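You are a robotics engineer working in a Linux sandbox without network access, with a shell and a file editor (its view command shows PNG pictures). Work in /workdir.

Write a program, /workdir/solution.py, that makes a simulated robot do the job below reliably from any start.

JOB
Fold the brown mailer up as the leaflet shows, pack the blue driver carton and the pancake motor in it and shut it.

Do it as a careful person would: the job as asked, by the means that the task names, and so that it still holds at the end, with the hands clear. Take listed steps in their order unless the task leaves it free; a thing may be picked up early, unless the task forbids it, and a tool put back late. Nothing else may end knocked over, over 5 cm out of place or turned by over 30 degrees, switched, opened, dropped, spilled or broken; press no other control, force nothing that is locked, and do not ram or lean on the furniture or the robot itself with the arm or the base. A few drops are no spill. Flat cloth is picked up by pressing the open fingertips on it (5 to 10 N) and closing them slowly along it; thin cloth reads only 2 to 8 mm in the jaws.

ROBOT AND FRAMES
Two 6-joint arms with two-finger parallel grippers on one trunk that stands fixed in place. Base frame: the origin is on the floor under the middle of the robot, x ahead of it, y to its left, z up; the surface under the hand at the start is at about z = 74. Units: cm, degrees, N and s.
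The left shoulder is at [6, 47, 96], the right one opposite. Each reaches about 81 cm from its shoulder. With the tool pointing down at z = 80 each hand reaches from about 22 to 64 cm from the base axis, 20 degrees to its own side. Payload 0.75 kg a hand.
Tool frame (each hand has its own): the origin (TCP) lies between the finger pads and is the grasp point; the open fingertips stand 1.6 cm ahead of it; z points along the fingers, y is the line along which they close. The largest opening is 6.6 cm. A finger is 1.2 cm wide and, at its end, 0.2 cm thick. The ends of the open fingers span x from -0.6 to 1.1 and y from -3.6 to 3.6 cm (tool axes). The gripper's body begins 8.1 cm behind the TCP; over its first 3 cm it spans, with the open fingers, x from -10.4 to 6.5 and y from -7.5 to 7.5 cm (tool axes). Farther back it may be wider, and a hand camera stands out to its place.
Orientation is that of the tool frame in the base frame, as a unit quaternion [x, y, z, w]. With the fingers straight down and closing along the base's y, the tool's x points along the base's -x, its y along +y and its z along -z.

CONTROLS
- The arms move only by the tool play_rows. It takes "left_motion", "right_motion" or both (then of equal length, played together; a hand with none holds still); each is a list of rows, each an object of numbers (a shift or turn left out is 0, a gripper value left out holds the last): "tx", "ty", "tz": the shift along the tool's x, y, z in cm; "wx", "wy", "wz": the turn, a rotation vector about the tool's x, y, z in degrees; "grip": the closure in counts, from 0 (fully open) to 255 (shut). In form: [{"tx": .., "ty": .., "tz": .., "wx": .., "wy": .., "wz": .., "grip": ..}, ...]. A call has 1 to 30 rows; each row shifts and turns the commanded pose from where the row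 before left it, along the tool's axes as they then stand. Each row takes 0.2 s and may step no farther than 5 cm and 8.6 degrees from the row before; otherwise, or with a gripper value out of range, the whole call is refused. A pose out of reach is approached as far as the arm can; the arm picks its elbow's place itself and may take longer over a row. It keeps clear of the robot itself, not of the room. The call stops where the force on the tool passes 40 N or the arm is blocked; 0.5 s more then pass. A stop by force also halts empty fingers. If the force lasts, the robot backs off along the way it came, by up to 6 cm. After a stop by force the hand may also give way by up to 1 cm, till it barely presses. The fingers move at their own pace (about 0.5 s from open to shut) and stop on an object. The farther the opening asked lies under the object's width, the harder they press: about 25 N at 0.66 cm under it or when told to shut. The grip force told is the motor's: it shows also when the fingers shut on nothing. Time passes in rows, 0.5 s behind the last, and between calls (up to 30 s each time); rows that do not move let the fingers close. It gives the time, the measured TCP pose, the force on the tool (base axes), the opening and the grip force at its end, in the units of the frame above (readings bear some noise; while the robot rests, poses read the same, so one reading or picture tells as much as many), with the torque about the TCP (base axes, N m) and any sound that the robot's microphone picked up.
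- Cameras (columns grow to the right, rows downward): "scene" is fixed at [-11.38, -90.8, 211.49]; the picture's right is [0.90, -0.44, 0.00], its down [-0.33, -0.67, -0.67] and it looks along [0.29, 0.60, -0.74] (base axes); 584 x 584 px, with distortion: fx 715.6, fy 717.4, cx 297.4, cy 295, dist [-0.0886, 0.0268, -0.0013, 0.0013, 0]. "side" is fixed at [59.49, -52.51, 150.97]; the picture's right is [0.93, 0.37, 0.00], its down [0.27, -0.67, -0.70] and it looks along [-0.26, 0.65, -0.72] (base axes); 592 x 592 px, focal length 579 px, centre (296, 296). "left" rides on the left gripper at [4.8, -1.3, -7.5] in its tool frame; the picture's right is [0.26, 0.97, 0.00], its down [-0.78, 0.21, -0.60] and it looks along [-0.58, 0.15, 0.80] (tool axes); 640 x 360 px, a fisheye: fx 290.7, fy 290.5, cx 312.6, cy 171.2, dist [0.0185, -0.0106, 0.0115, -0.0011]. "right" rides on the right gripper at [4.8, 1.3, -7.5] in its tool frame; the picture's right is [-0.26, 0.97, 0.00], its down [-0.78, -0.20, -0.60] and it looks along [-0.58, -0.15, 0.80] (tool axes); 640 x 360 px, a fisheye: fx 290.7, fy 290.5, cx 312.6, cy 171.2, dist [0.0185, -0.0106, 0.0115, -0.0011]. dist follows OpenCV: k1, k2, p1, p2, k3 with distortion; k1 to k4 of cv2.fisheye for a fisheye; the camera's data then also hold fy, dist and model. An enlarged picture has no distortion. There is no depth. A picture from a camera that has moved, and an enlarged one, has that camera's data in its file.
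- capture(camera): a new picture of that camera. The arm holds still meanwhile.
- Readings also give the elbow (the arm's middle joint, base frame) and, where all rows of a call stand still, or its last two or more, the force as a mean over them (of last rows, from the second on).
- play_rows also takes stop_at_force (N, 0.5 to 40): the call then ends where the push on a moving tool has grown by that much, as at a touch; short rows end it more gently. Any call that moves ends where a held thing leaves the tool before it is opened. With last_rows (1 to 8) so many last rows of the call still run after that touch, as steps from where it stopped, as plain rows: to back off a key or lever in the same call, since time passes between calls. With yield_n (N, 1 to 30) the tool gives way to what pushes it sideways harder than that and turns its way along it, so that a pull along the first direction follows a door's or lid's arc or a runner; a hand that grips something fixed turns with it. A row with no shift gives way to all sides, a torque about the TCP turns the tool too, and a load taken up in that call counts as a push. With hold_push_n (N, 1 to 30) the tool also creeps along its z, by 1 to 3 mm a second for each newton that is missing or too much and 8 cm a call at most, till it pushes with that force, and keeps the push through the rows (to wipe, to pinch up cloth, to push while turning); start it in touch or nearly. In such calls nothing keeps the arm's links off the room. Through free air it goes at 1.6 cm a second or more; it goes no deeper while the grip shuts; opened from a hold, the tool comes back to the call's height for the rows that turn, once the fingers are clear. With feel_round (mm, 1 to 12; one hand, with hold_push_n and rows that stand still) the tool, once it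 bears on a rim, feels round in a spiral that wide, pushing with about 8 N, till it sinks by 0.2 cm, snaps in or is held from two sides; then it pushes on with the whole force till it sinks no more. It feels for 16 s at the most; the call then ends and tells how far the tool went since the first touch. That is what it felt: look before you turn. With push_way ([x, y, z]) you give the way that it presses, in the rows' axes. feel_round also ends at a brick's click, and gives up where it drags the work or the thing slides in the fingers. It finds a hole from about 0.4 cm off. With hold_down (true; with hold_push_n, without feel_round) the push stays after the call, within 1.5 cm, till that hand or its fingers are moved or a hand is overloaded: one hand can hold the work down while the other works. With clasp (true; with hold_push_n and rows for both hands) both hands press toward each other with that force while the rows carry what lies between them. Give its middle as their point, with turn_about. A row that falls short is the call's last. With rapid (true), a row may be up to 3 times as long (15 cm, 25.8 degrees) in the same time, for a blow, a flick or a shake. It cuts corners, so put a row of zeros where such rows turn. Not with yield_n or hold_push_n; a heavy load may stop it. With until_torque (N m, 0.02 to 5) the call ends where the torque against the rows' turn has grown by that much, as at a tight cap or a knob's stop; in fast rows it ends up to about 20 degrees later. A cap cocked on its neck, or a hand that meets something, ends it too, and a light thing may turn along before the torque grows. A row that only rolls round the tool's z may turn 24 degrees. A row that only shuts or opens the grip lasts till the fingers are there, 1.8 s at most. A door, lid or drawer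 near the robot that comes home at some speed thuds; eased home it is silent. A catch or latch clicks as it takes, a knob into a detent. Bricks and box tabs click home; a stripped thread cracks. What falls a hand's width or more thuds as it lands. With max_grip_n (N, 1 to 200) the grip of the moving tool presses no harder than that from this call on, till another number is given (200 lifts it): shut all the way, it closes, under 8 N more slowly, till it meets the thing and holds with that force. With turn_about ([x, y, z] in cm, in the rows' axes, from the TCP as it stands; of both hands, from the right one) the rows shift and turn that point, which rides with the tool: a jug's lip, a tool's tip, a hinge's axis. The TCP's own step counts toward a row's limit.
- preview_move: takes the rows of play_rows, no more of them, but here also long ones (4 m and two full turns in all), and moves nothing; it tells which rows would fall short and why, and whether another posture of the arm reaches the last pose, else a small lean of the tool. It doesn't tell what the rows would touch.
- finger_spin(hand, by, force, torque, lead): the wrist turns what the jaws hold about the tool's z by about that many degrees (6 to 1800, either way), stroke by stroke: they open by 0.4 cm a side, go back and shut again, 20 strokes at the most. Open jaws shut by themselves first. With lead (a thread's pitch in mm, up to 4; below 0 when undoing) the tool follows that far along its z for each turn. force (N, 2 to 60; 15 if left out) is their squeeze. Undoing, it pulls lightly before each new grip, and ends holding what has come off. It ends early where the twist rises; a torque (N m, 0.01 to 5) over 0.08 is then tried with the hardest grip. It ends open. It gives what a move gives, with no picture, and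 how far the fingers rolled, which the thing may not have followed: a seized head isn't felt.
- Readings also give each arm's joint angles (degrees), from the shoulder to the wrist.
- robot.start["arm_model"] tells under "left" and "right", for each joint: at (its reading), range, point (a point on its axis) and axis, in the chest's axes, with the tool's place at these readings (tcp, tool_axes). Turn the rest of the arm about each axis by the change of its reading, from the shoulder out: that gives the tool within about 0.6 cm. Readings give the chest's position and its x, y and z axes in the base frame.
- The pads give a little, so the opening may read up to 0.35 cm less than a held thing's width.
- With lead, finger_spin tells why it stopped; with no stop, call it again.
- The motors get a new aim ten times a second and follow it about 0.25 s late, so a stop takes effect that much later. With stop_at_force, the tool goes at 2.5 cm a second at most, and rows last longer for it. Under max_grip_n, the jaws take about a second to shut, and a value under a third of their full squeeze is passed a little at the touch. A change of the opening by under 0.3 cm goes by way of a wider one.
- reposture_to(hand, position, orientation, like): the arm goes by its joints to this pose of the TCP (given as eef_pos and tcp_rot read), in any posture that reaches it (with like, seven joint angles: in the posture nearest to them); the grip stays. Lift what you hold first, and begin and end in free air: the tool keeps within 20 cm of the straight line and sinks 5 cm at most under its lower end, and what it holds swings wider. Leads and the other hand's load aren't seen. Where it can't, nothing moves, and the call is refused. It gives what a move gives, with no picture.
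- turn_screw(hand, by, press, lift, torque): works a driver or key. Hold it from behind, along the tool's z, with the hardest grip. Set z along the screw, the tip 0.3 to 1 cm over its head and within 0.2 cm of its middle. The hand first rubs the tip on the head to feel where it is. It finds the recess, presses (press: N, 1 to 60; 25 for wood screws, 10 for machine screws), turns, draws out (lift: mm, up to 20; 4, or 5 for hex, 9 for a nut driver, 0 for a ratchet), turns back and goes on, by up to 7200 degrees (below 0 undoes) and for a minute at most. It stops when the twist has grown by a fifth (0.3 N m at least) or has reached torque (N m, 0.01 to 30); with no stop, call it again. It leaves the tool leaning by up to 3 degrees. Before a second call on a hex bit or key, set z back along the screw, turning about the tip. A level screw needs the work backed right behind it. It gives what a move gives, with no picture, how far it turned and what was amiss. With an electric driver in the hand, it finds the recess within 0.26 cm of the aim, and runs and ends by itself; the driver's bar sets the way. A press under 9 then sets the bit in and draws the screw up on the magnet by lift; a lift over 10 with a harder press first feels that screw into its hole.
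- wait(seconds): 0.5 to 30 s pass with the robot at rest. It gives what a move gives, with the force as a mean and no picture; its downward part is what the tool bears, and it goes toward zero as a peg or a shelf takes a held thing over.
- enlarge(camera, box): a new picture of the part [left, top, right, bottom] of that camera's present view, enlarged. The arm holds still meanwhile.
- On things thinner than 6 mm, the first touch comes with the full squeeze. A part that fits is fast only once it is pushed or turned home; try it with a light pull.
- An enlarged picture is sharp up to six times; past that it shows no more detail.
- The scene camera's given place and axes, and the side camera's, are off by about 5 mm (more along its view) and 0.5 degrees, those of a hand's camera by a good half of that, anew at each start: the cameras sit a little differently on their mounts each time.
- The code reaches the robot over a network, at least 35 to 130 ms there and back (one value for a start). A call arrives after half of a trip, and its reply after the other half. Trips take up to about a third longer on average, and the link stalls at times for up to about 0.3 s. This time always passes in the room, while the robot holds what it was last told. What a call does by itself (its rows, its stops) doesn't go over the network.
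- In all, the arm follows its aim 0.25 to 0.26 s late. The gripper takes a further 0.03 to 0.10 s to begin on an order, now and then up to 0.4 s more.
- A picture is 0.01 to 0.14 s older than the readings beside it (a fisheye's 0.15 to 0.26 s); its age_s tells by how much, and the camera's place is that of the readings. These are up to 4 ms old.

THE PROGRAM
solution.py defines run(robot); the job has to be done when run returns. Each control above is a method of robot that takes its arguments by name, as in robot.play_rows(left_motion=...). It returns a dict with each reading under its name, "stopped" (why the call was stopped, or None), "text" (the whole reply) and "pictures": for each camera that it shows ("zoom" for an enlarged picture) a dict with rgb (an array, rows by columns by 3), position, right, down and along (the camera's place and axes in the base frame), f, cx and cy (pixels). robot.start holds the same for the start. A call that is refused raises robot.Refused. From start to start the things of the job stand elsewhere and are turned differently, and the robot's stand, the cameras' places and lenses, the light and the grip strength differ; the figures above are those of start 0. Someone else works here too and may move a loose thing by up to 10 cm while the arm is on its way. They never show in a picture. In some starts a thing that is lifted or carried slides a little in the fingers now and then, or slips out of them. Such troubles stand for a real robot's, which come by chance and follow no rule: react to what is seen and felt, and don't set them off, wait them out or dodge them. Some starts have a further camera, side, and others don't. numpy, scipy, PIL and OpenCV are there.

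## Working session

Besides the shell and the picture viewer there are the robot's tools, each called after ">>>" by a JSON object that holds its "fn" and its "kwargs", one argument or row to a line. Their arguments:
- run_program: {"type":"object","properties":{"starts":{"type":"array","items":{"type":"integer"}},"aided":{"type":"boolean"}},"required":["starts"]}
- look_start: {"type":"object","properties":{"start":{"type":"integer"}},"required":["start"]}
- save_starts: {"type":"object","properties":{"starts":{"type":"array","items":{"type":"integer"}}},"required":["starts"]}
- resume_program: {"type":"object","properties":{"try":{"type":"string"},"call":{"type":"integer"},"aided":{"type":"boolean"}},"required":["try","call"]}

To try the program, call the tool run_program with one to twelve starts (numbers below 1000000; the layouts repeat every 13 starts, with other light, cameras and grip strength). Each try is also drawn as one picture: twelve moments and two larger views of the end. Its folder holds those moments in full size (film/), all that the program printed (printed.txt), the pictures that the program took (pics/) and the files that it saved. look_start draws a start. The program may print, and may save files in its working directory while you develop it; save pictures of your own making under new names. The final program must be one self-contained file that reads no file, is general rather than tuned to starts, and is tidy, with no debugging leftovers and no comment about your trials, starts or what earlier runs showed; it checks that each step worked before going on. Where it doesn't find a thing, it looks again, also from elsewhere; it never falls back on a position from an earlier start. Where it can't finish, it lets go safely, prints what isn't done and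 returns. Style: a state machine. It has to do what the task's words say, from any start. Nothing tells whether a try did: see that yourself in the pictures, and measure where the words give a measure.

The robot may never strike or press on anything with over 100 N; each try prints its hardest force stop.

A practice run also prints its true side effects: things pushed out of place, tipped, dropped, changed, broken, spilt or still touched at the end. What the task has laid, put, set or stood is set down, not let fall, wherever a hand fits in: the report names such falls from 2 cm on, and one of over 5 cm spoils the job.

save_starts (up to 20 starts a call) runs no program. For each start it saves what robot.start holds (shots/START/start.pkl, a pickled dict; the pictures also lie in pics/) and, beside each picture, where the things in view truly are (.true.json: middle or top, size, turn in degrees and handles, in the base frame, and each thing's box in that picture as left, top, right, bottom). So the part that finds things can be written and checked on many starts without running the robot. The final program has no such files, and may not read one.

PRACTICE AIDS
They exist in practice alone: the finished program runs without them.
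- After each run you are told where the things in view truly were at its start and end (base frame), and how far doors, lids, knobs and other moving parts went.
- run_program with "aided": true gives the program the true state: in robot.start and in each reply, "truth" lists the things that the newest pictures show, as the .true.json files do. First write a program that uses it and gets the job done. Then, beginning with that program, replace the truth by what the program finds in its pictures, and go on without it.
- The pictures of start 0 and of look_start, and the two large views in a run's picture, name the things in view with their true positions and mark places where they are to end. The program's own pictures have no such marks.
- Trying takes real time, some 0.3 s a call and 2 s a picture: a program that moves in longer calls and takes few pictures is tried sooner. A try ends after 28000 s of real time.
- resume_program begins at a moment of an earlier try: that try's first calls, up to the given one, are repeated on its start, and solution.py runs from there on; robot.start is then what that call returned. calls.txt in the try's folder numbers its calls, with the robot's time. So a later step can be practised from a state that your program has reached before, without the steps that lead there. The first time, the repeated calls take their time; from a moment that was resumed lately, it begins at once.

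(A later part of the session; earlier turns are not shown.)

```bash
cd /workdir && ls && wc -l src/* dev/* && cat src/00_head.py src/10_arm.py
```

```text
dev
pics
runs
shots
solution.py
src
start0
      66 src/00_head.py
     225 src/10_arm.py
      73 src/20_mailer.py
     216 src/40_job.py
      84 dev/L.py
       4 dev/L2.py
       2 dev/b.sh
   59241 dev/cal_all.pkl
       1 dev/calfix.py
      29 dev/cam.py
      65 dev/dbg.py
      15 dev/e1.py
      26 dev/e10.py
      15 dev/e2.py
      21 dev/e3.py
      19 dev/e4.py
      15 dev/e5.py
      15 dev/e6.py
      28 dev/e7.py
      12 dev/e8.py
      23 dev/e9.py
      57 dev/geo.py
      24 dev/kin.py
      60 dev/lib0.py
     115 dev/lib1.py
      10 dev/m.py
      38 dev/mock.py
      58 dev/model.py
       2 dev/o.sh
      14 dev/proj.py
      14 dev/r.py
      14 dev/s1.py
      45 dev/t1.py
      28 dev/t2.py
      22 dev/t3.py
      25 dev/t4.py
      19 dev/t5.py
   60740 total
from collections import namedtuple

import cv2
import numpy as np
from scipy.spatial.transform import Rotation

TABLE = 74.0
HANDS = ("left", "right")
SIGN = {"left": 1, "right": -1}
OPEN, SHUT = 0, 255


class Trouble(Exception):
    """A step did not work out."""


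# ---------------------------------------------------------------- geometry

def vec(*a):
    return np.array(a, float)


def unit(v):
    v = np.asarray(v, float)
    return v / np.linalg.norm(v)


def turn(v):
    """Rotation matrix of a rotation vector in degrees."""
    return cv2.Rodrigues(np.radians(np.asarray(v, float)))[0]


def turn_of(R):
    return np.degrees(Rotation.from_matrix(R).as_rotvec())


def rx(a):
    return turn((a, 0, 0))


def ry(a):
    return turn((0, a, 0))


def rz(a):
    return turn((0, 0, a))


def cos(a):
    return np.cos(np.radians(a))


def sin(a):
    return np.sin(np.radians(a))


def wrap(a):
    return (a + 180) % 360 - 180


def skew(v):
    return np.array([[0, -v[2], v[1]], [v[2], 0, -v[0]], [-v[1], v[0], 0]])


DOWN = np.diag([-1.0, 1.0, -1.0])
UP = vec(0, 0, 1)


# ---------------------------------------------------------------- the arms

UPPER_ARM, FOREARM, HAND, KINK = 30.594, 30.0, 20.0, 11.31
FINGER_END = 1.6
SOFTNESS = vec(0.7, 0.2, 0.22, 1.2, 0.5, 3.0)  # degrees for each N m
LIMITS = np.array([[-175, -104, 2, -175, -105, -175], [175, 70, 178, 175, 126, 175]], float)


def shoulder(hand):
    return vec(6, 47 * SIGN[hand], 96)


def links(hand, q):
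    """TCP pose, joint axes and points on these axes for joint angles q."""
    m = -SIGN[hand]
    waist = rz(m * q[0])
    fore = waist @ ry(q[1] + q[2])
    rolled = fore @ rz(m * q[3])
    R = rolled @ ry(q[4]) @ rz(m * q[5])
    top = shoulder(hand)
    elbow = top + UPPER_ARM * waist @ vec(sin(q[1] + KINK), 0, cos(q[1] + KINK))
    wrist = elbow + FOREARM * fore[:, 2]
    axes = np.array([m * UP, waist[:, 1], waist[:, 1], m * fore[:, 2], rolled[:, 1], m * R[:, 2]])
    return wrist + HAND * R[:, 2], R, axes, np.array([top, top, elbow, wrist, wrist, wrist])


def forward(hand, q):
    return links(hand, q)[:2]


def inverse(hand, p, R, near=None):
    m = -SIGN[hand]
    w = p - HAND * R[:, 2] - shoulder(hand)
    heading = np.degrees(np.arctan2(w[1], w[0]))
    bend = np.arccos(np.clip((w @ w - UPPER_ARM ** 2 - FOREARM ** 2) / (2 * UPPER_ARM * FOREARM), -1, 1))
    lean = np.arctan2(np.hypot(w[0], w[1]), w[2]) - np.arctan2(FOREARM * np.sin(bend), UPPER_ARM + FOREARM * np.cos(bend))
    lean, bend = np.degrees(lean) - KINK, np.degrees(bend) + KINK
    M = (rz(heading) @ ry(lean + bend)).T @ R
    a, b, c = np.degrees([np.arctan2(M[1, 2], M[0, 2]), np.arccos(np.clip(M[2, 2], -1, 1)), np.arctan2(M[2, 1], -M[2, 0])])
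    if near is None:
        return vec(m * heading, lean, bend, m * a, b, m * c)
    both = [vec(m * heading, lean, bend, m * (a + k), s * b, m * (c + k)) for k, s in ((0, 1), (180, -1))]
    for q in both:
        q[[3, 5]] = near[[3, 5]] + wrap(q[[3, 5]] - near[[3, 5]])
    return min(both, key=lambda q: np.abs(q - near).sum())


def jacobian(hand, q):
    """TCP shift (cm) and turn (degrees) per degree of each joint."""
    p, _, axes, points = links(hand, q)
    return np.vstack([np.radians(np.cross(axes, p - points)).T, axes.T])


def weight(hand, q):
    """Rough torque of gravity on each joint, in N m."""
    _, R, axes, pts = links(hand, q)
    masses = ((0.8, 0.25 * pts[0] + 0.75 * pts[2], 2), (0.9, (pts[2] + pts[3]) / 2, 3), (1.0, pts[3] + 8 * R[:, 2], 5))
    torque = np.zeros(6)
    for kg, at, n in masses:
        torque[:n] -= 0.0981 * kg * np.cross(axes[:n], at - pts[:n])[:, 2]
    return torque


def true_pose(hand, q, cal):
    """Where the tool really is for joint readings q. cal: joint offsets, camera mount, flex, base."""
    p, R = forward(hand, q + joint_error(hand, q, cal))
    Q = turn(cal[18:21])
    return shoulder(hand) + Q @ (p - shoulder(hand)) + cal[15:18], Q @ R


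def joint_error(hand, q, cal):
    return cal[:6] + weight(hand, q) * vec(0, cal[12], cal[13], cal[14], cal[14], 0)


Way = namedtuple("Way", "p R grip push", defaults=(None, np.zeros(3)))


class Arm:
    """One arm: its calibration, and a learnt model of how its soft joints trail their command."""

    def __init__(self, hand, reading):
        self.hand = hand
        self.cal = np.zeros(21)
        self.read(reading)
        self.lag = vec(0.1, 0.17, 0.23, 0.21, 0.27, 0.1, 0.08, 0.055, 0.14, 0.065, 0.45)
        self.cov = np.diag(np.r_[np.zeros(6), np.full(6, 0.06), 0.015, 0.02, 0.02, 0.03, 0.2] ** 2)
        self.way = np.zeros(6)
        self.run = np.zeros(6)
        self.restart(forward(hand, self.q - self.trail(self.q) @ self.lag), 0.5)

    def read(self, reading):
        self.tcp = vec(*reading[self.hand + "_eef_pos"]), Rotation.from_quat(reading[self.hand + "_tcp_rot"]).as_matrix()
        self.q = inverse(self.hand, *self.tcp, vec(*reading[self.hand + "_joint angles"])[[0, 1, 3, 4, 5, 6]])
        self.gap = reading[self.hand + "_finger_gap"]
        self.force = vec(*reading[self.hand + "_wrist_force"])

    @property
    def pose(self):
        return true_pose(self.hand, self.q, self.cal)

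    @property
    def goal(self):
        return Way(*true_pose(self.hand, self.q_goal, self.cal), None, self.push)

    def restart(self, command, doubt):
        """Take up a commanded pose that is known only to within doubt."""
        self.command, self.q_goal, self.push = command, self.q, np.zeros(3)
        self.cov[:6] = 0
        self.cov[:, :6] = 0
        self.cov[:6, :6] = np.eye(6) * doubt ** 2
        self.run[:] = 0

    def joints(self, p, R, near=None):
        """The joint readings at which the tool really has this pose."""
        Q, top = turn(self.cal[18:21]), shoulder(self.hand)
        q = inverse(self.hand, top + Q.T @ (p - self.cal[15:18] - top), Q.T @ R, near)
        return q - joint_error(self.hand, q, self.cal)

    def trail(self, q):
        """Joint lag as a linear function of self.lag: friction, its growth with load, and sag."""
        g = weight(self.hand, q)
        M = np.zeros((6, 11))
        M[:, :6] = -np.diag(self.way)
        M[1, 6], M[2, 7] = -self.way[1] * abs(g[1]), -self.way[2] * abs(g[2])
        M[1, 8], M[2, 9], M[3, 10], M[4, 10] = g[1:5]
        return M

    def row(self, q, push):
        """The row that brings the joints to q in spite of their lag, pushing with this force at the fingertips."""
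        step = q - self.q_goal
        self.way = np.clip(self.way + step / 0.08, -1, 1)
        self.run = np.where(step * self.run < 0, 0, self.run) + step
        self.q_goal, self.push = q, push
        p, R, axes, points = links(self.hand, q)
        wind_up = SOFTNESS * (np.cross(axes, p + FINGER_END * R[:, 2] - points) @ push) / 100
        (p0, R0), (p1, R1) = self.command, forward(self.hand, q - self.trail(q) @ self.lag + wind_up)
        shift, spin = R0.T @ (p1 - p0), turn_of(R0.T @ R1)
        shift, spin = shift / max(1, np.linalg.norm(shift) / 4.95), spin / max(1, np.linalg.norm(spin) / 8.5)
        self.command = p0 + R0 @ shift, R0 @ turn(spin)
        carry = np.eye(17)
        carry[:3, 3:6] = -np.radians(skew(R0 @ shift))
        self.cov = carry @ self.cov @ carry.T
        return dict(zip(("tx", "ty", "tz", "wx", "wy", "wz"), map(float, np.r_[shift, spin])))

    def learn(self):
        """Kalman update of the commanded pose and the lag from a reading taken in free air."""
        q = inverse(self.hand, *self.command, self.q)
        M, J = self.trail(q), jacobian(self.hand, self.q)
        p, R = forward(self.hand, q + M @ self.lag)
        miss = np.r_[self.tcp[0] - p, turn_of(self.tcp[1] @ R.T)]
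        if np.linalg.norm(miss[:3]) > 1:
            self.cov[:6, :6] += np.eye(6)
        H = np.hstack([np.eye(6), J @ M])
        spread = np.where(np.abs(self.run) > 0.3, 0.14, 0.4)
        noise = J @ np.diag(spread ** 2) @ J.T + np.diag(vec(0.02, 0.02, 0.02, 0.08, 0.08, 0.08) ** 2)
        self.cov[:6, :6] += np.eye(6) * 0.02 ** 2
        K = self.cov @ H.T @ np.linalg.inv(H @ self.cov @ H.T + noise)
        x = K @ miss
        self.cov = (np.eye(17) - K @ H) @ self.cov
        self.command = self.command[0] + x[:3], turn(x[3:6]) @ self.command[1]
        self.lag = self.lag + x[6:]

    def leg(self, q, push, end, swing):
        """The joints along the way from q to end, as a function of the share gone, and that way's size."""
        p, R = true_pose(self.hand, q, self.cal)
        shift, spin = end.p - p, turn_of(R.T @ end.R)
        if swing:
            step = self.joints(end.p, end.R) - q
            rates = np.array([jacobian(self.hand, q + s * step) @ step for s in (0, 0.5, 1)])
            size = np.linalg.norm(rates[:, :3], axis=1).max(), max(np.linalg.norm(rates[:, 3:], axis=1).max(), np.abs(step).max() / 1.5)
            return lambda s, near: (q + s * step, push + s * (end.push - push)), size
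        size = max(np.linalg.norm(shift), np.linalg.norm(end.push - push) / 10), np.linalg.norm(spin)
        return lambda s, near: (self.joints(p + s * shift, R @ turn(s * spin), near), push + s * (end.push - push)), size


class Rig:
    """Both arms, moved through waypoints given as true poses."""

    def __init__(self, robot):
        self.robot = robot
        self.arms = {hand: Arm(hand, robot.start) for hand in HANDS}
        self.heard = ""

    def call(self, name, **arguments):
        reply = getattr(self.robot, name)(**arguments)
        if "left_eef_pos" in reply:
            for arm in self.arms.values():
                arm.read(reply)
        self.heard += " ".join(line for line in reply["text"].split("\n") if "click" in line)
        return reply

    def move(self, paths, speed=3.0, free=False, swing=False, rest=0, **options):
        """Play waypoint lists, in step for both hands.

        speed is in cm a row. free: it ends in the air, so the lag can be learnt. swing: go by the joints, not straight.
        """
        paths = {hand: path if isinstance(path, list) else [path] for hand, path in paths.items()}
        tracks = {hand: [(self.arms[hand].q_goal, self.arms[hand].push, None)] for hand in paths}
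        count = max(map(len, paths.values()))
        for i in range(count):
            ends = {hand: path[min(i, len(path) - 1)] for hand, path in paths.items()}
            legs = {hand: self.arms[hand].leg(*tracks[hand][-1][:2], end, swing) for hand, end in ends.items()}
            length = max(max(cm / speed, degrees / min(7, 2 + 3 * speed)) for _, (cm, degrees) in legs.values())
            shares = list(np.linspace(0, 1, max(1, int(np.ceil(length))) + 1)[1:])
            if free and i == count - 1 and speed > 1 and length > 0.5:
                shares[-1:] = [1 - k / len(shares) for k in (0.35, 0.12, 0)]
            for hand, (along, _) in legs.items():
                for s in shares:
                    tracks[hand].append(along(s, tracks[hand][-1][0]) + (ends[hand].grip,))
        tracks = {hand: track[1:] + track[-1:] * rest for hand, track in tracks.items()}
        for first in range(0, len(next(iter(tracks.values()))), 30):
            motion = {hand + "_motion": [dict(self.arms[hand].row(q, push), **({} if grip is None else {"grip": int(grip)}))
                                         for q, push, grip in track[first:first + 30]] for hand, track in tracks.items()}
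            reply = self.call("play_rows", **motion, **options)
            if reply["stopped"]:
                for arm in self.arms.values():
                    arm.restart(arm.tcp, 1.0)
                raise Trouble(reply["stopped"])
        for hand in paths:
            if "hold_push_n" in options:
                self.arms[hand].cov[:3, :3] += np.eye(3)
            if free:
                self.arms[hand].learn()
```

```bash
cd /workdir && cat src/20_mailer.py src/40_job.py
```

```text
# ---------------------------------------------------------------- the mailer
# Its own axes: u runs from the front wall to the lid, v to the left, z up from the table.

CARD = 0.3
Panel = namedtuple("Panel", "parent pivot axis outline")


def cut_blank():
    panels = {}

    def add(name, parent, pivot, axis, outline):
        panels[name] = Panel(parent, vec(*pivot, 0), vec(*axis, 0), np.array(outline, float))

    def both_halves(half):
        return half + [(u, -v) for u, v in half[::-1] if v]

    add("floor", None, (0, 0), (0, 0), both_halves([(-5.9, 9.83), (5.9, 9.83)]))
    add("front", "floor", (-5.9, 0), (0, 1), both_halves([(-5.9, 9.48), (-12.19, 9.48), (-12.19, 1.05), (-11.45, 0.74), (-11.14, 0)]))
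    add("back", "floor", (5.9, 0), (0, -1), both_halves([(5.9, 9.48), (12.23, 9.48)]))
    add("lid", "back", (12.23, 0), (0, -1), both_halves([(12.23, 8.72), (23.65, 8.72)]))
    add("tuck", "lid", (23.65, 0), (0, -1), both_halves([(23.65, 8.27), (27.4, 8.27), (28.4, 8.0), (29.1, 7.3), (29.38, 6.3)]))
    ear = [(6.23, 9.48), (12.03, 9.48), (11.82, 12.55), (10.4, 15.08), (6.65, 15.08), (6.23, 14.62)]
    inner = [(5.68, 16.82), (5.35, 23.0), (4.28, 23.0), (4.1, 23.33), (2.2, 23.33), (2.03, 23.0)]
    wing = [(12.48, 8.72), (23.07, 8.72), (21.15, 14.15), (17.35, 14.15), (15.4, 12.9), (13.8, 11.5), (12.8, 10.05)]
    for side, m in SIGN.items():
        for name, parent, v, outline in (
                ("front ear", "front", 9.48, [(-u, v) for u, v in ear]),
                ("back ear", "back", 9.48, ear),
                ("outer", "floor", 9.83, [(-6.05, 9.83), (6.05, 9.83), (6.05, 16.14), (-6.05, 16.14)]),
                ("top", side + " outer", 16.14, [(-5.68, 16.14), (5.68, 16.14), (5.68, 16.82), (-5.68, 16.82)]),
                ("inner", side + " top", 16.82, inner + [(-u, v) for u, v in inner[::-1]]),
                ("wing", "lid", 8.72, wing)):
            add(side + " " + name, parent, (0, m * v), (m, 0), [(u, m * w) for u, w in outline])
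    return panels


PANELS = cut_blank()
HINGES = list(PANELS)[1:]


class Mailer:
    """The mailer's place on the table and the angles of its creases (0 is flat)."""

    def __init__(self, x, y, yaw, angles=None):
        self.place = vec(x, y, yaw)
        self.angles = {**dict.fromkeys(HINGES, 0.0), **(angles or {})}

    def copy(self, **angles):
        return Mailer(*self.place, {**self.angles, **angles})

    @property
    def axes(self):
        return rz(self.place[2])

    def point(self, u, v, z):
        return vec(*self.place[:2], TABLE) + self.axes @ vec(u, v, z)

    def frames(self):
        """For each panel the turn and shift that take it from the flat blank to where it is."""
        frames = {"floor": (self.axes, self.point(0, 0, CARD / 2))}
        for name in HINGES:
            panel = PANELS[name]
            R, t = frames[panel.parent]
            Q = turn(panel.axis * self.angles[name])
            frames[name] = R @ Q, t + R @ (panel.pivot - Q @ panel.pivot)
        return frames

    def spot(self, name, u, v, z=0, **angles):
        """Where, in the mailer's axes, the point u, v, z of a flat panel has got to, or would with other angles."""
        R, t = Mailer(0, 0, 0, {**self.angles, **{key.replace("_", " "): a for key, a in angles.items()}}).frames()[name]
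        return R @ vec(u, v, z) + t - TABLE * UP


# ---------------------------------------------------------------- the job
# Poses are written for the left hand in the mailer's axes and mirrored for the right one.

WIDE = 6.6
TIP = vec(0.4, 0, FINGER_END)
WORK_PLACE = vec(34.8, 8, 24)
SQUARE_PLACE = vec(35, 0, 0)


def tilt(out=0, back=0, spin=0):
    """Fingers down, the hand spun about them and then leaning to its own side and toward the robot."""
    return turn((-out, -back, 0)) @ rz(spin) @ DOWN


def pad(gap):
    """The end of one finger's pad; the sign of gap picks the finger."""
    return TIP + vec(0, gap / 2, 0)


def closure(gap):
    return 255 * (1 - gap / WIDE)


def other(hand):
    return HANDS[hand == "left"]


class Job(Eyes):
    def way(self, hand, point, attitude, tip=TIP, grip=None, push=(0, 0, 0), off=0):
        """The pose that puts the tool's point tip there, or off cm short of it."""
        M = np.diag([1, SIGN[hand], 1])
        R = self.box.axes @ M @ attitude @ M
        return Way(self.box.point(*M @ point) - R @ M @ tip - off * R[:, 2], R, grip, self.box.axes @ M @ push)

    def where(self, hand, tip=TIP):
        """Where the tool's point tip is, in the terms of way."""
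        M = np.diag([1, SIGN[hand], 1])
        p, R = self.arms[hand].pose
        return M @ self.box.axes.T @ (p + R @ M @ tip - self.box.point(0, 0, 0))

    def go(self, hand, path, speed=3.0, **options):
        return self.move({hand: path}, speed, **options)

    def park(self, hand, grip=None):
        return self.way(hand, (-2, 27, 14), tilt(), grip=grip)

    def press(self, hand, point, attitude, force, tip=TIP):
        """Set the tip down from just above the point and bear on it. Gives the height at which it stands."""
        self.go(hand, self.way(hand, point + 0.7 * UP, attitude, tip), 2, free=True)
        self.go(hand, [self.way(hand, point, attitude, tip), self.way(hand, point, attitude, tip, push=-force * UP)], 0.4, rest=1)
        self.show(f'pressed {self.where(hand, tip)}', (hand,))
        return self.where(hand, tip)[2]

    def lift(self, hands, by=3.0):
        goals = {hand: self.arms[hand].goal for hand in hands}
        self.move({hand: [Way(goal.p + 0.3 * UP, goal.R), Way(goal.p + by * UP, goal.R)] for hand, goal in goals.items()}, 1.5, free=True)

    def back_off(self):
        """Draw both hands out along their fingers and raise them."""
        paths = {}
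        for hand, arm in self.arms.items():
            p, R = arm.pose
            out = p - 5 * R[:, 2] * (p[2] < TABLE + 12)
            paths[hand] = [Way(out, R), Way(vec(*out[:2], max(out[2], TABLE + 10)), R)]
        self.move(paths, 1.5, free=True, max_grip_n=200)

    def drag(self, place):
        spot, attitude = vec(0, 19.5, CARD), tilt(12)
        def both(up=0, grip=None):
            return {hand: self.way(hand, spot + up * UP, attitude, grip=grip) for hand in HANDS}
        self.move(both(10, SHUT), 4, free=True, swing=True)
        self.move(both(0.7), 2, free=True)
        self.move(both(), 0.4, rest=4, hold_push_n=6)
        start, steps = self.box.place, []
        for share in (0.25, 0.5, 0.75, 1):
            self.box.place = start + share * (place - start)
            steps.append(both())
        self.move({hand: [step[hand] for step in steps] for hand in HANDS}, 0.3, rest=2, hold_push_n=6)
        self.lift(HANDS, 6)
        self.look('dragged')

    def hold(self, hand, spot, attitude, force=15, brace=0, above=9):
        """Pin the card to the table with shut fingertips, braced by brace newtons along u."""
        self.go(hand, self.way(hand, vec(*spot, above), attitude, grip=SHUT), 4, free=True, swing=True)
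        self.press(hand, vec(*spot, CARD), attitude, force)
        if brace:
            self.go(hand, self.way(hand, (*spot, CARD), attitude, push=(brace, 0, -force)))

    def hook(self, hand, crease, edge, heading, top, force=8):
        """Raise a flat flap by friction: a fingertip slides along the table into its edge, pushes on it and goes up."""
        crease, outward, edge = PANELS[crease], vec(cos(heading), sin(heading), 0), vec(*edge, 0)
        attitude, finger = turn(8 * np.cross(UP, outward)) @ tilt(spin=heading - 78), pad(WIDE) - (0.5, 0, 0)
        start = edge + 0.8 * outward

        def raised(angle, out=0, push=force):
            Q = turn(crease.axis * angle)
            return self.way(hand, crease.pivot + Q @ (edge + out * outward - crease.pivot), Q @ attitude, finger,
                            push=Q @ (min(1, angle / 15) * UP / 5 - outward) * push)

        self.go(hand, self.way(hand, start + 4 * UP, attitude, finger, OPEN), 4, free=True, swing=True)
        edge[2] = self.press(hand, start, attitude, 2, finger)
        self.go(hand, [self.way(hand, edge, attitude, finger, push=-4 * UP - 3 * outward),
                       self.way(hand, edge - 0.1 * UP, attitude, finger, push=-6 * UP - (force + 1) * outward)], 0.25, rest=1)
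        self.go(hand, [raised(a) for a in (1, *np.linspace(5, top, 7))], 1.2, rest=5)
        self.peek(f'raised {self.where(hand, finger)}', (15, 5, 4), 16, hs=HANDS)
        self.go(hand, [raised(0.8 * top, 0, force / 2), raised(0.55 * top, 0, force / 4), raised(0.45 * top, 1, 0), raised(top, 2, 0)], 1.5, free=True)

    def crease_back(self):
        self.hold("right", (0, -0.5), tilt(25, 14), 15, brace=3)
        self.hook("left", "back", (22.65, 9.9), 19.5, 34)
        self.lift(["right"], 8)
        self.look('creased')

    def front_wall(self):
        hand, finger, v = "right", pad(-WIDE), 7.0

        def arc(angle, r, along=0):
            attitude = tilt(np.interp(angle, (70, 150), (6, 28)), np.interp(angle, (0, 40, 100, 150), (20, 22, 10, 2)), -90)
            return self.way(hand, vec(-5.9 - r * cos(angle), v, r * sin(angle)), attitude, finger, push=along * vec(sin(angle), 0, cos(angle)))

        bend = self.box.angles["back"]
        self.move({hand: arc(15, 9)._replace(grip=OPEN), "left": self.way("left", (14, 2, 7), tilt(15, 5), grip=SHUT)}, 4, free=True, swing=True)
        self.go("left", self.way("left", (14, 2, 1 + 8 * sin(bend)), tilt(15, 5)), free=True)
        self.go("left", [self.way("left", (14, 2, CARD), tilt(15, 5), push=-f * UP) for f in (0, 6)], 0.6)
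        self.peek('pinned', (-3, 0, 2), 14, hs=HANDS)
        reach = 6.2 - 8.4 * sin(min(bend, 13) - 2.3)
        self.go(hand, [arc(3, 7.2), arc(3, reach)], 1, rest=1)
        self.peek(f'under {self.where(hand, finger)}', (-7, -7, 2), 10, hs=HANDS)
        self.lift(["left"], 6)
        self.peek('let go', (-7, -7, 2), 10, hs=HANDS)
        spot, attitude = vec(2, -3, CARD), tilt(40, -14)
        self.go("left", [self.way("left", spot + 5 * UP, attitude), self.way("left", spot + 1.5 * UP, attitude)], free=True)
        self.go("left", [self.way("left", spot, attitude, push=-8 * UP), self.way("left", spot, attitude, push=(-2, 0, -15))], 0.4)
        self.peek(f'held {self.where(hand, finger)}', (-7, -7, 2), 10, hs=HANDS)
        P = (-7, -7, 2)
        self.go(hand, [arc(8, min(reach, 5.3), 3), arc(22, 5.1, 4), arc(40, 5.1, 4)], 0.5)
        self.peek('40', P, 10, hs=HANDS)
        self.go(hand, [arc(a, 5.2, 4.5) for a in np.linspace(55, 135, 8)], 1)
        self.peek('135', P, 10, hs=HANDS)
        self.call("wait", seconds=5)
        self.peek(f'dwelt {self.where(hand, finger)}', P, 10, hs=HANDS)
        self.go(hand, [arc(a, 5.2) for a in (125, 110, 95, 80, 68)] + [arc(72, 11)], 1.5, free=True)
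        self.box.angles["front"] = 83
        self.lift(["left"], 8)
        self.look('front done')

    def back_wall(self):
        """Carry the lid over in the open left hand, which straddles the tuck's edge."""
        hand, finger, r = "left", pad(WIDE), 19.5

        def arc(angle, v=6.5, along=0):
            lean = [np.interp(angle, (0, 100, 150), ends) for ends in ((60, 60, 46), (0, 0, -28), (0, -80, -90))]
            return self.way(hand, vec(5.9 + r * cos(angle), v, r * sin(angle)), tilt(*lean), finger, OPEN, along * vec(-sin(angle), 0, cos(angle)))

        self.hold("right", (-1, 0), tilt(30, 8), 15)
        self.peek('held', (15, 5, 4), 16, hs=HANDS)
        bend = self.box.angles["back"]
        low = np.clip(bend - 8, 1, 60)
        self.go(hand, arc(low + 15, 14), 4, free=True, swing=True)
        self.go(hand, [arc(low, 10), arc(low)], 1.5, free=True)
        self.peek('under', (20, 8, 2), 10, hs=HANDS)
        if bend < 25:
            self.go(hand, [arc(a, along=1.3) for a in np.linspace(low + 10, 66, 6)], 2, rest=10)
            self.peek('66', hs=HANDS)
            self.go(hand, [arc(a) for a in (55, 45, 35, 27)], 2, free=True)
        self.lift(["right"], 2)
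        self.go("right", self.way("right", (0, 15, 2), tilt(45)), free=True)
        self.look('hopped', hs=HANDS)
        self.press("right", vec(0, 15, CARD), tilt(45), 15)
        self.go(hand, [arc(a, along=min(1.3, (a - 30) / 30)) for a in np.linspace(35, 100, 7)], 2)
        self.peek('100', hs=HANDS)
        self.go(hand, [arc(a, along=1.4) for a in np.linspace(110, 146, 5)], 2)
        self.peek('146', hs=HANDS)
        self.call("wait", seconds=5)
        self.peek(f'dwelt {self.where(hand, finger)}', hs=HANDS)
        self.go(hand, [arc(a) for a in np.linspace(135, 72, 7)] + [arc(72, 17)], 3, free=True)
        self.box.angles["back"] = 80
        self.lift(["right"], 6)
        self.look('back done')

    def fold_ear(self, hand, wall):
        """Sweep an ear round with shut fingers, well past the square, so that it stays about square."""
        ear, m = f"left {wall} ear", 1 if wall == "back" else -1

        def arc(angle, along=0, reach=13.8):
            point, ahead = (self.box.spot(ear, m * 9.6, reach, z, **{ear: angle}) for z in (-CARD, 1 - CARD))
            return self.way(hand, point, tilt(63, np.interp(angle, (0, 150), (-5, 15)), -72) if m > 0 else tilt(63, -12, -85), grip=SHUT, push=along * (ahead - point))

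        start = self.box.angles[f"{hand} {wall} ear"] - 22
        self.go(hand, arc(start, 0, 19), 4, free=True, swing=True)
        self.go(hand, arc(start), 2, free=True)
        self.go(hand, [arc(a, 1.7) for a in np.linspace(start + 25, 152, 9)], 1)
        self.peek('bent', (0, 8 * SIGN[hand], 3), 10, hs=HANDS)
        self.call("wait", seconds=4)
        self.go(hand, [arc(130), arc(105), arc(80), arc(75, 0, 19)], 2, free=True)
        self.peek('ear', (0, 8 * SIGN[hand], 3), 10, hs=HANDS)

    def ears(self, hand):
        self.hold(other(hand), (-1.2, 2), tilt(20, 4, 90), 12, above=11)
        for wall in ("front", "back"):
            self.fold_ear(hand, wall)
        self.go(other(hand), [self.way(other(hand), (-1.2, v, z), tilt(20, 4, 90)) for v, z in ((2, 0.6), (4, 10), (15, 12))], free=True)
        self.look('ears')

    def shift(self, hand, at, to, yaw):
        R = rz(yaw) @ DOWN
        def over(xy, z, grip=None):
            return Way(vec(*xy, TABLE + FINGER_END + z), R, grip)
        self.go(hand, over(at, 8, OPEN), 4, free=True, swing=True)
        self.go(hand, over(at, 0.35), 2, free=True)
        self.go(hand, over(at, 0.35, SHUT), rest=4, max_grip_n=15)
        self.go(hand, [over(at, 1.5), over(to, 1.5), over(to, 0.3)], 2)
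        self.go(hand, over(to, 0.3, OPEN), rest=2)
        self.go(hand, over(to, 10), 3, free=True, max_grip_n=200)
```

```bash
cd /workdir && cat dev/dbg.py dev/r.py dev/b.sh dev/o.sh dev/mock.py dev/geo.py; cat runs/049_start7/out.txt | head -80
```

```text
import pickle, time, builtins
np.set_printoptions(precision=2,suppress=True,linewidth=200)
_out=open('out.txt','w')
def print(*a):
    _out.write(' '.join(map(str,a))+'\n'); _out.flush()
LONG={'front wall':'front','back wall':'back','lid':'lid','tuck flap':'tuck'}
for s_ in HANDS:
    for a_,b_ in (('front ear','front ear'),('back ear','back ear'),('outer wall','outer'),('wall top','top'),('inner wall','inner'),('lid wing','wing')): LONG[s_+' '+a_]=s_+' '+b_
SHORT={n:(n[0].upper()+''.join(w[0] for w in n.split()[1:]) if n not in('lid','tuck') else n) for n in HINGES}
class DRig(Rig):
    def __init__(s,robot):
        Rig.__init__(s,robot); s.T={}; s.n=0; s.A={}
        s.cams={c:{k:v for k,v in p.items() if k!='rgb'} for c,p in robot.start.get('pictures',{}).items()}
        s.note(robot.start)
    def note(s,r):
        s.fresh={t['name'].replace('brown mailer ',''):t for t in r.get('truth',[])}; s.T.update(s.fresh); s.t=r.get('time_s',getattr(s,'t',0))
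        s.A.update({LONG[n]:t['now'] for n,t in s.fresh.items() if 'now' in t})
    def call(s,name,**k):
        r=Rig.call(s,name,**k); s.n+=1; s.note(r)
        if r['stopped']: print('STOP',s.n,r['stopped'][:110] if not VERBOSE else r['text'])
        for l in r['text'].split('\n'):
            if 'sound' in l or 'click' in l or 'thud' in l or 'short' in l or 'heard' in l: print('   NOTE',s.n,l[:200])
        return r
    def angles(s):
        m=s.T.get('brown mailer')
        if not m: return ''
        return f"box {m['centre']} {m['yaw']+90} t{m['tilt']} "+' '.join(f"{SHORT[LONG[n]]}={t['now']:.1f}" for n,t in sorted(s.fresh.items()) if 'now' in t and abs(t['now'])>=1.5)
    def show(s,tag,hs=HANDS,ang=False):
        print(f'[{s.n} {s.t:.0f}s] {tag}',*[f'| {h[0]} e={s.arms[h].pose[0]-s.arms[h].goal[0]} F={s.arms[h].force.round().astype(int)}' for h in hs],'| '+s.angles() if ang else '')
    def zoom(s,P,half,cam='scene'):
        c=s.cams[cam]; u,v=project(c,P); k=half*c['f']/np.linalg.norm(P-c['position'])
        return s.call('enlarge',camera=cam,box=[int(max(0,u-k)),int(max(0,v-k)),int(min(583,u+k)),int(min(583,v+k))])
    def true_box(s):
        m=s.T['brown mailer']; return Mailer(*m['centre'][:2],m['yaw']+90,s.A)
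MOCK=False; VERBOSE=False
class Eyes(DRig):
    START=7
    def __init__(s,robot):
        DRig.__init__(s,robot); robot.job=s; s.moving=set(); s.box=Mailer(*WORK_PLACE)
        if not MOCK:
            for h in HANDS: s.arms[h].cal=np.array(CALFIX[(s.START,h)])
            if 'brown mailer' in s.T: s.box=s.true_box()
    def look(s,tag='',P=(0,0,3),half=22,cam='scene',hs=(),keep=False):
        if MOCK: return
        if cam in HANDS or cam not in s.cams:
            r=s.call('capture',camera=cam)
            if cam not in HANDS: s.cams[cam]={k:v for k,v in r['pictures'][cam].items() if k!='rgb'}
        else: s.zoom(s.box.point(*P),half,cam)
        s.show(tag,hs,True)
        if not keep and 'brown mailer' in s.T:
            b=s.true_box(); s.box=Mailer(*b.place,{**s.box.angles,**s.A})
    def on(s,hand,tip,panel):
        if MOCK: return ''
        s.zoom(s.box.point(10,0,3),20); b=s.true_box(); b.place=s.box.place; R,t=b.frames()[panel]; p,Q=s.arms[hand].pose
        return R.T@(p+Q@(tip*(1,SIGN[hand],1))-t)
    def peek(s,*a,**k): s.look(*a,keep=True,**k)

def attempt(j,f,*a,n=2,**k):
    for i in range(n):
        try: return f(*a,**k)
        except Trouble as e:
            print('TROUBLE',str(e)[:80]); j.peek('trouble'); j.back_off(); j.look('backed off')
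    raise SystemExit

def run(robot):
    j=Job(robot); j.look('start')
    if MOCK:
        j.box.angles.update(front=80,back=78,lid=4)
        j.move({'left':j.way('left',(10,20,18),tilt(60,0,-60)),'right':j.way('right',(0,15,8),tilt(45))},swing=True)
    j.moving=set()
    j.shift('right',(35.3,-25.2),(35,-43),0)
    j.drag(SQUARE_PLACE+(SQUARE_PLACE-j.box.place)*.1)
    if np.abs(j.box.place-SQUARE_PLACE).max()>1.5: j.drag(SQUARE_PLACE+(SQUARE_PLACE-j.box.place)*.1)
    for h in HANDS:
        j.moving={h+' front ear',h+' back ear'}
        attempt(j,j.ears,h)
        if MOCK: j.box.angles.update({k:85 for k in j.moving})
#!/bin/bash
cd /workdir; cat src/00_head.py src/10_arm.py src/20_mailer.py dev/proj.py dev/calfix.py dev/dbg.py src/40_job.py "$@" > solution.py
#!/bin/bash
cd /workdir; d=$(ls -d runs/* | tail -1); cat $d/out.txt; tail -5 $d/printed.txt; python3 dev/m.py - "${1:--}" ${2:-400}; date +%T
exec(open('/workdir/dev/geo.py').read())
class Mock:
    class Refused(Exception): pass
    def __init__(s):
        s.q={'left':vec(16,9.4,79.6,0,91.9,16),'right':vec(30,20,79.6,0,80,30)}; s.gap={h:6.6 for h in HANDS}; s.t=0; s.job=None; s.start=s.reply(); s.n=0
    def reply(s):
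        r=dict(stopped=None,text='',time_s=s.t,pictures={})
        for h in HANDS:
            p,R=forward(h,s.q[h]); r.update({h+'_eef_pos':p,h+'_tcp_rot':Rotation.from_matrix(R).as_quat(),h+'_joint angles':np.insert(s.q[h],2,0),h+'_finger_gap':s.gap[h],h+'_wrist_force':[0,0,0]})
        return r
    def wait(s,seconds): s.t+=seconds; s.n+=1; return s.reply()
    def play_rows(s,left_motion=None,right_motion=None,**k):
        s.n+=1; M={h:m for h,m in zip(HANDS,(left_motion,right_motion)) if m}; W={}
        def low(key,v,lim):
            if v<lim: W[key]=min(W.get(key,99),v)
        for i in range(len(next(iter(M.values())))):
            for h,m in M.items():
                r=m[i]; p,R=forward(h,s.q[h]); p,R=p+R@vec(r['tx'],r['ty'],r['tz']),R@turn((r['wx'],r['wy'],r['wz']))
                q=inverse(h,p,R,s.q[h]); low(h[0]+' -jointstep',-np.abs(q-s.q[h]).max(),-13); s.q[h]=q
                if 'grip' in r: s.gap[h]=6.6*(1-r['grip']/255)
                low(h[0]+' q5',abs(q[4]),16); low(h[0]+' reach',60.6-np.linalg.norm(p-20*R[:,2]-shoulder(h)),2.5)
                for j in range(6): low(f'{h[0]} limit{j+1}',min(q[j]-LIMITS[0,j],LIMITS[1,j]-q[j]),4)
            if i%2 and i<len(next(iter(M.values())))-1: continue
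            P={h:parts(h,s.q[h],s.gap[h]) for h in HANDS}
            for h in M:
                for n,X in P[h].items():
                    if n!='tips': low(f'{h[0]} {n}-table',X[:,2].min()-74,1)
                    low(f'{h[0]} {n}-stand',np.hypot(np.maximum(0,X[:,0]-17.2),np.maximum(0,X[:,2]-84.5)).min(),1.0)
                    if s.job and s.job.box and n!='tips' and X[:,2].min()<100:
                        for pn,d in panel_dist(X,s.job.box).items():
                            if pn not in s.job.moving: low(f'{h[0]} {n}-{pn}',d,.7)
            A,B=[np.vstack(list(P[h].values())) for h in HANDS]; low('hands',cKDTree(A).query(B,distance_upper_bound=3)[0].min(),2)
        s.t+=.2*(i+1)+.7
        import traceback; fr=[f for f in traceback.extract_stack() if f.name not in('call','move','play_rows','go','<module>','run','transit')][-2:]
        if W or '-v' in sys.argv: builtins.print(s.n,'/'.join(f'{f.name}:{f.lineno}' for f in fr),*[s.q[h].round().astype(int) for h in M],'; '.join(f'{k} {v:.1f}' for k,v in W.items()))
        return s.reply()
Arm.trail=lambda s,q: np.zeros((6,11)); SOFTNESS=0; MOCK=True
r=Mock(); run(r); builtins.print('time',round(r.t),'calls',r.n)
"""Dry run of solution.py on an ideal robot: joint limits, singularity, table, stand, hand-to-hand and panel clearance."""
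import sys,os,builtins
os.chdir('/tmp')
exec(open('/workdir/solution.py').read())
from scipy.spatial import cKDTree
def boxpts(x,y,z,st=.7):
    g=[np.linspace(a,b,max(2,int(abs(b-a)/st)+1)) for a,b in (x,y,z)]; P=np.stack(np.meshgrid(*g),-1).reshape(-1,3)
    k=np.zeros(len(P),bool)
    for i,(a,b) in enumerate((x,y,z)): k|=(P[:,i]==a)|(P[:,i]==b)
    return P[k]
def finger(gap,sg):
    P=[]
    for z in np.linspace(1.6,-7.2,19):
        x0=np.interp(-z,[-1.6,5.3,6,7.2],[-.12,-2.9,-2.1,-2.1]);x1=np.interp(-z,[-1.6,4.7,6,7.2],[.9,2.9,2.1,2.1])
        y0=np.interp(-z,[-1.6,6,7.2],[0,.7,.7]);y1=np.interp(-z,[-1.6,3.5,5.5,7.2],[.15,2.4,2.7,2.7])
        P+=[(x,sg*(gap/2+y),z) for x in np.linspace(x0,x1,5) for y in (y0,y1)]
    return np.array(P)
def parts(h,q,gap):
    p,R,ax,pt=links(h,q); m=-SIGN[h]
    F=np.vstack([finger(gap,1),finger(gap,-1)])
    L=dict(tips=F[F[:,2]>-2.5],fingers=F[F[:,2]<=-2.5],rail=np.vstack([boxpts((-2.1,2.1),(-7.5,7.5),(-10,-7.2)),boxpts((-3.7,3.1),(-4,4),(-10.7,-9.5))]),
      eye=boxpts((2,6.5),(m*1.3-1,m*1.3+1),(-9.4,-7.2)),d405=np.vstack([boxpts((-10.4,-6.3),(-2.6,2.6),(-13.5,-9.2)),boxpts((-6.3,-2),(-1.5,1.5),(-13.4,-11))]),wrist=boxpts((-3,3),(-3,3),(-22,-10.7),1))
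    L={k:v@R.T+p for k,v in L.items()}
    d=unit(pt[3]-pt[2]); e=ax[4]; f=np.cross(d,e)
    L['fore']=boxpts((-2.5,2.5),(-3,3),(0,30),1.5)@np.array([f,e,d])+pt[2]
    return L
def panel_dist(P,box):
    out={}
    for n,(R,t) in box.frames().items():
        Q=(P-t)@R; o=PANELS[n].outline; a,b=o,np.roll(o,-1,0); x,y=Q[:,0,None],Q[:,1,None]
        ins=(((a[:,1]>y)!=(b[:,1]>y))&(x<(b[:,0]-a[:,0])*(y-a[:,1])/(b[:,1]-a[:,1]+1e-12)+a[:,0])).sum(1)%2==1
        e=b-a; s=np.clip(((Q[:,None,:2]-a)*e).sum(2)/(e*e).sum(1),0,1); d2=np.linalg.norm(Q[:,None,:2]-a-s[...,None]*e,axis=2).min(1)*~ins
        out[n]=np.hypot(d2,np.maximum(0,np.abs(Q[:,2])-.15)).min()
    return out

MOCK=True
class G(Job):
    def __init__(s,place=WORK_PLACE,**ang):
        s.box=Mailer(*place,{k.replace('_',' '):v for k,v in ang.items()})
def check(h,w,box,gap=0,skip=(),tips=False,others=None,near=None):
    """clearances of a pose: dict name->margin (>=0 fine)"""
    q=inverse(h,w.p,w.R,near); out={}
    out['reach']=57.5-np.linalg.norm(w.p-20*w.R[:,2]-shoulder(h)); out['q5']=(abs(q[4])-18)/10
    out['lim']=(np.minimum(q-LIMITS[0],LIMITS[1]-q).min()-5)/10
    P=parts(h,q,gap); X=np.vstack([v for k,v in P.items() if k!='tips'])
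    out['table']=X[:,2].min()-74.5
    out['stand']=np.maximum(X[:,0]-18.0,X[:,2]-85.5).min()
    X=X[X[:,2]<101]
    for n,d in panel_dist(X,box).items():
        if n not in skip: out[n]=d-.4
    if tips:
        for n,d in panel_dist(P['tips'],box).items():
            if n not in tips and n not in skip: out[n]=min(out[n],d-.2)
    if others is not None: out['hands']=cKDTree(others).query(X)[0].min()-1.5
    return out,q,np.vstack(list(P.values()))
def worst(o,n=3): return ', '.join(f'{k} {v:.1f}' for k,v in sorted(o.items(),key=lambda kv:kv[1])[:n])
import builtins; print=builtins.print
[1 160s] start | box [35.3, 8.2, 74.2] 24.0 t0 B=77.6 F=79.1 lid=4.5
[14 196s] dragged | box [35.3, 0.5, 74.2] 1.0 t0 
[17 203s] pressed [-1.3   1.86  0.46] | r e=[-0.1   0.13  0.16] F=[-2 -4 20] 
[21 214s] bent | l e=[-0.24 -0.01 -0.09] F=[3 0 3] | r e=[-0.1   0.16  0.16] F=[-3 -4 21] | box [35.5, 0.8, 74.1] 1.0 t0 B=72.8 F=68.6 Lfe=152.8 lid=3.5
[24 221s] ear | l e=[-0.16 -0.05 -0.05] F=[-6  2  4] | r e=[-0.09  0.17  0.16] F=[-2 -4 20] | box [35.5, 0.8, 74.1] 1.0 t0 B=72.8 F=68.6 Lfe=88.9
[28 228s] bent | l e=[0.26 0.22 0.01] F=[-4  4  5] | r e=[-0.08  0.18  0.16] F=[-2 -4 20] | box [35.5, 0.8, 74.1] 1.0 t0 B=72.5 F=68.6 Lbe=149.2 Lfe=88.9 lid=3.5
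[31 235s] ear | l e=[ 0.04 -0.03  0.11] F=[ 4 -2 -8] | r e=[-0.08  0.19  0.16] F=[-2 -3 20] | box [35.5, 0.8, 74.1] 1.0 t0 B=71.0 F=68.6 Lbe=86.4 Lfe=88.9
[33 238s] ears | box [35.4, 0.8, 74.1] 1.0 t0 Lbe=86.4 Lfe=88.8
[37 250s] pressed [-1.15  2.03  0.49] | l e=[0.05 0.03 0.19] F=[-1  2 20] 
[42 263s] bent | l e=[1.15 0.86 0.2 ] F=[ 0  6 23] | r e=[-0.42  0.03 -0.16] F=[2 0 5] | box [37.3, -0.4, 74.1] 24.0 t0 B=69.9 F=78.2 Lbe=86.1 Lfe=78.3 lid=3.4 Rfe=3.0
[45 270s] ear | l e=[1.19 0.8  0.2 ] F=[ 0  6 22] | r e=[-0.72  0.34  0.01] F=[-5 -1  2] | box [37.4, -0.4, 74.1] 24.0 t0 B=69.9 F=83.2 Lbe=86.1 Lfe=78.3 Rfe=2.4
[49 278s] bent | l e=[1.17 0.78 0.2 ] F=[ 0  6 21] | r e=[ 0.26 -0.19 -0.07] F=[-5 -5  5] | box [37.4, -0.4, 74.1] 24.0 t0 B=69.9 F=84.0 Lbe=86.1 Lfe=78.3 lid=3.4 Rfe=11.3
[52 285s] ear | l e=[1.16 0.78 0.2 ] F=[ 0  5 21] | r e=[0.17 0.04 0.05] F=[ 5  3 -8] | box [37.4, -0.5, 74.1] 24.0 t0 B=69.9 F=72.5 Lbe=86.1 Lfe=78.3 lid=3.4 Rfe=1.8
[54 288s] ears | box [37.3, -0.5, 74.1] 24.0 t0 F=72.5 Lbe=86.1 Lfe=78.3 Rfe=1.8
```

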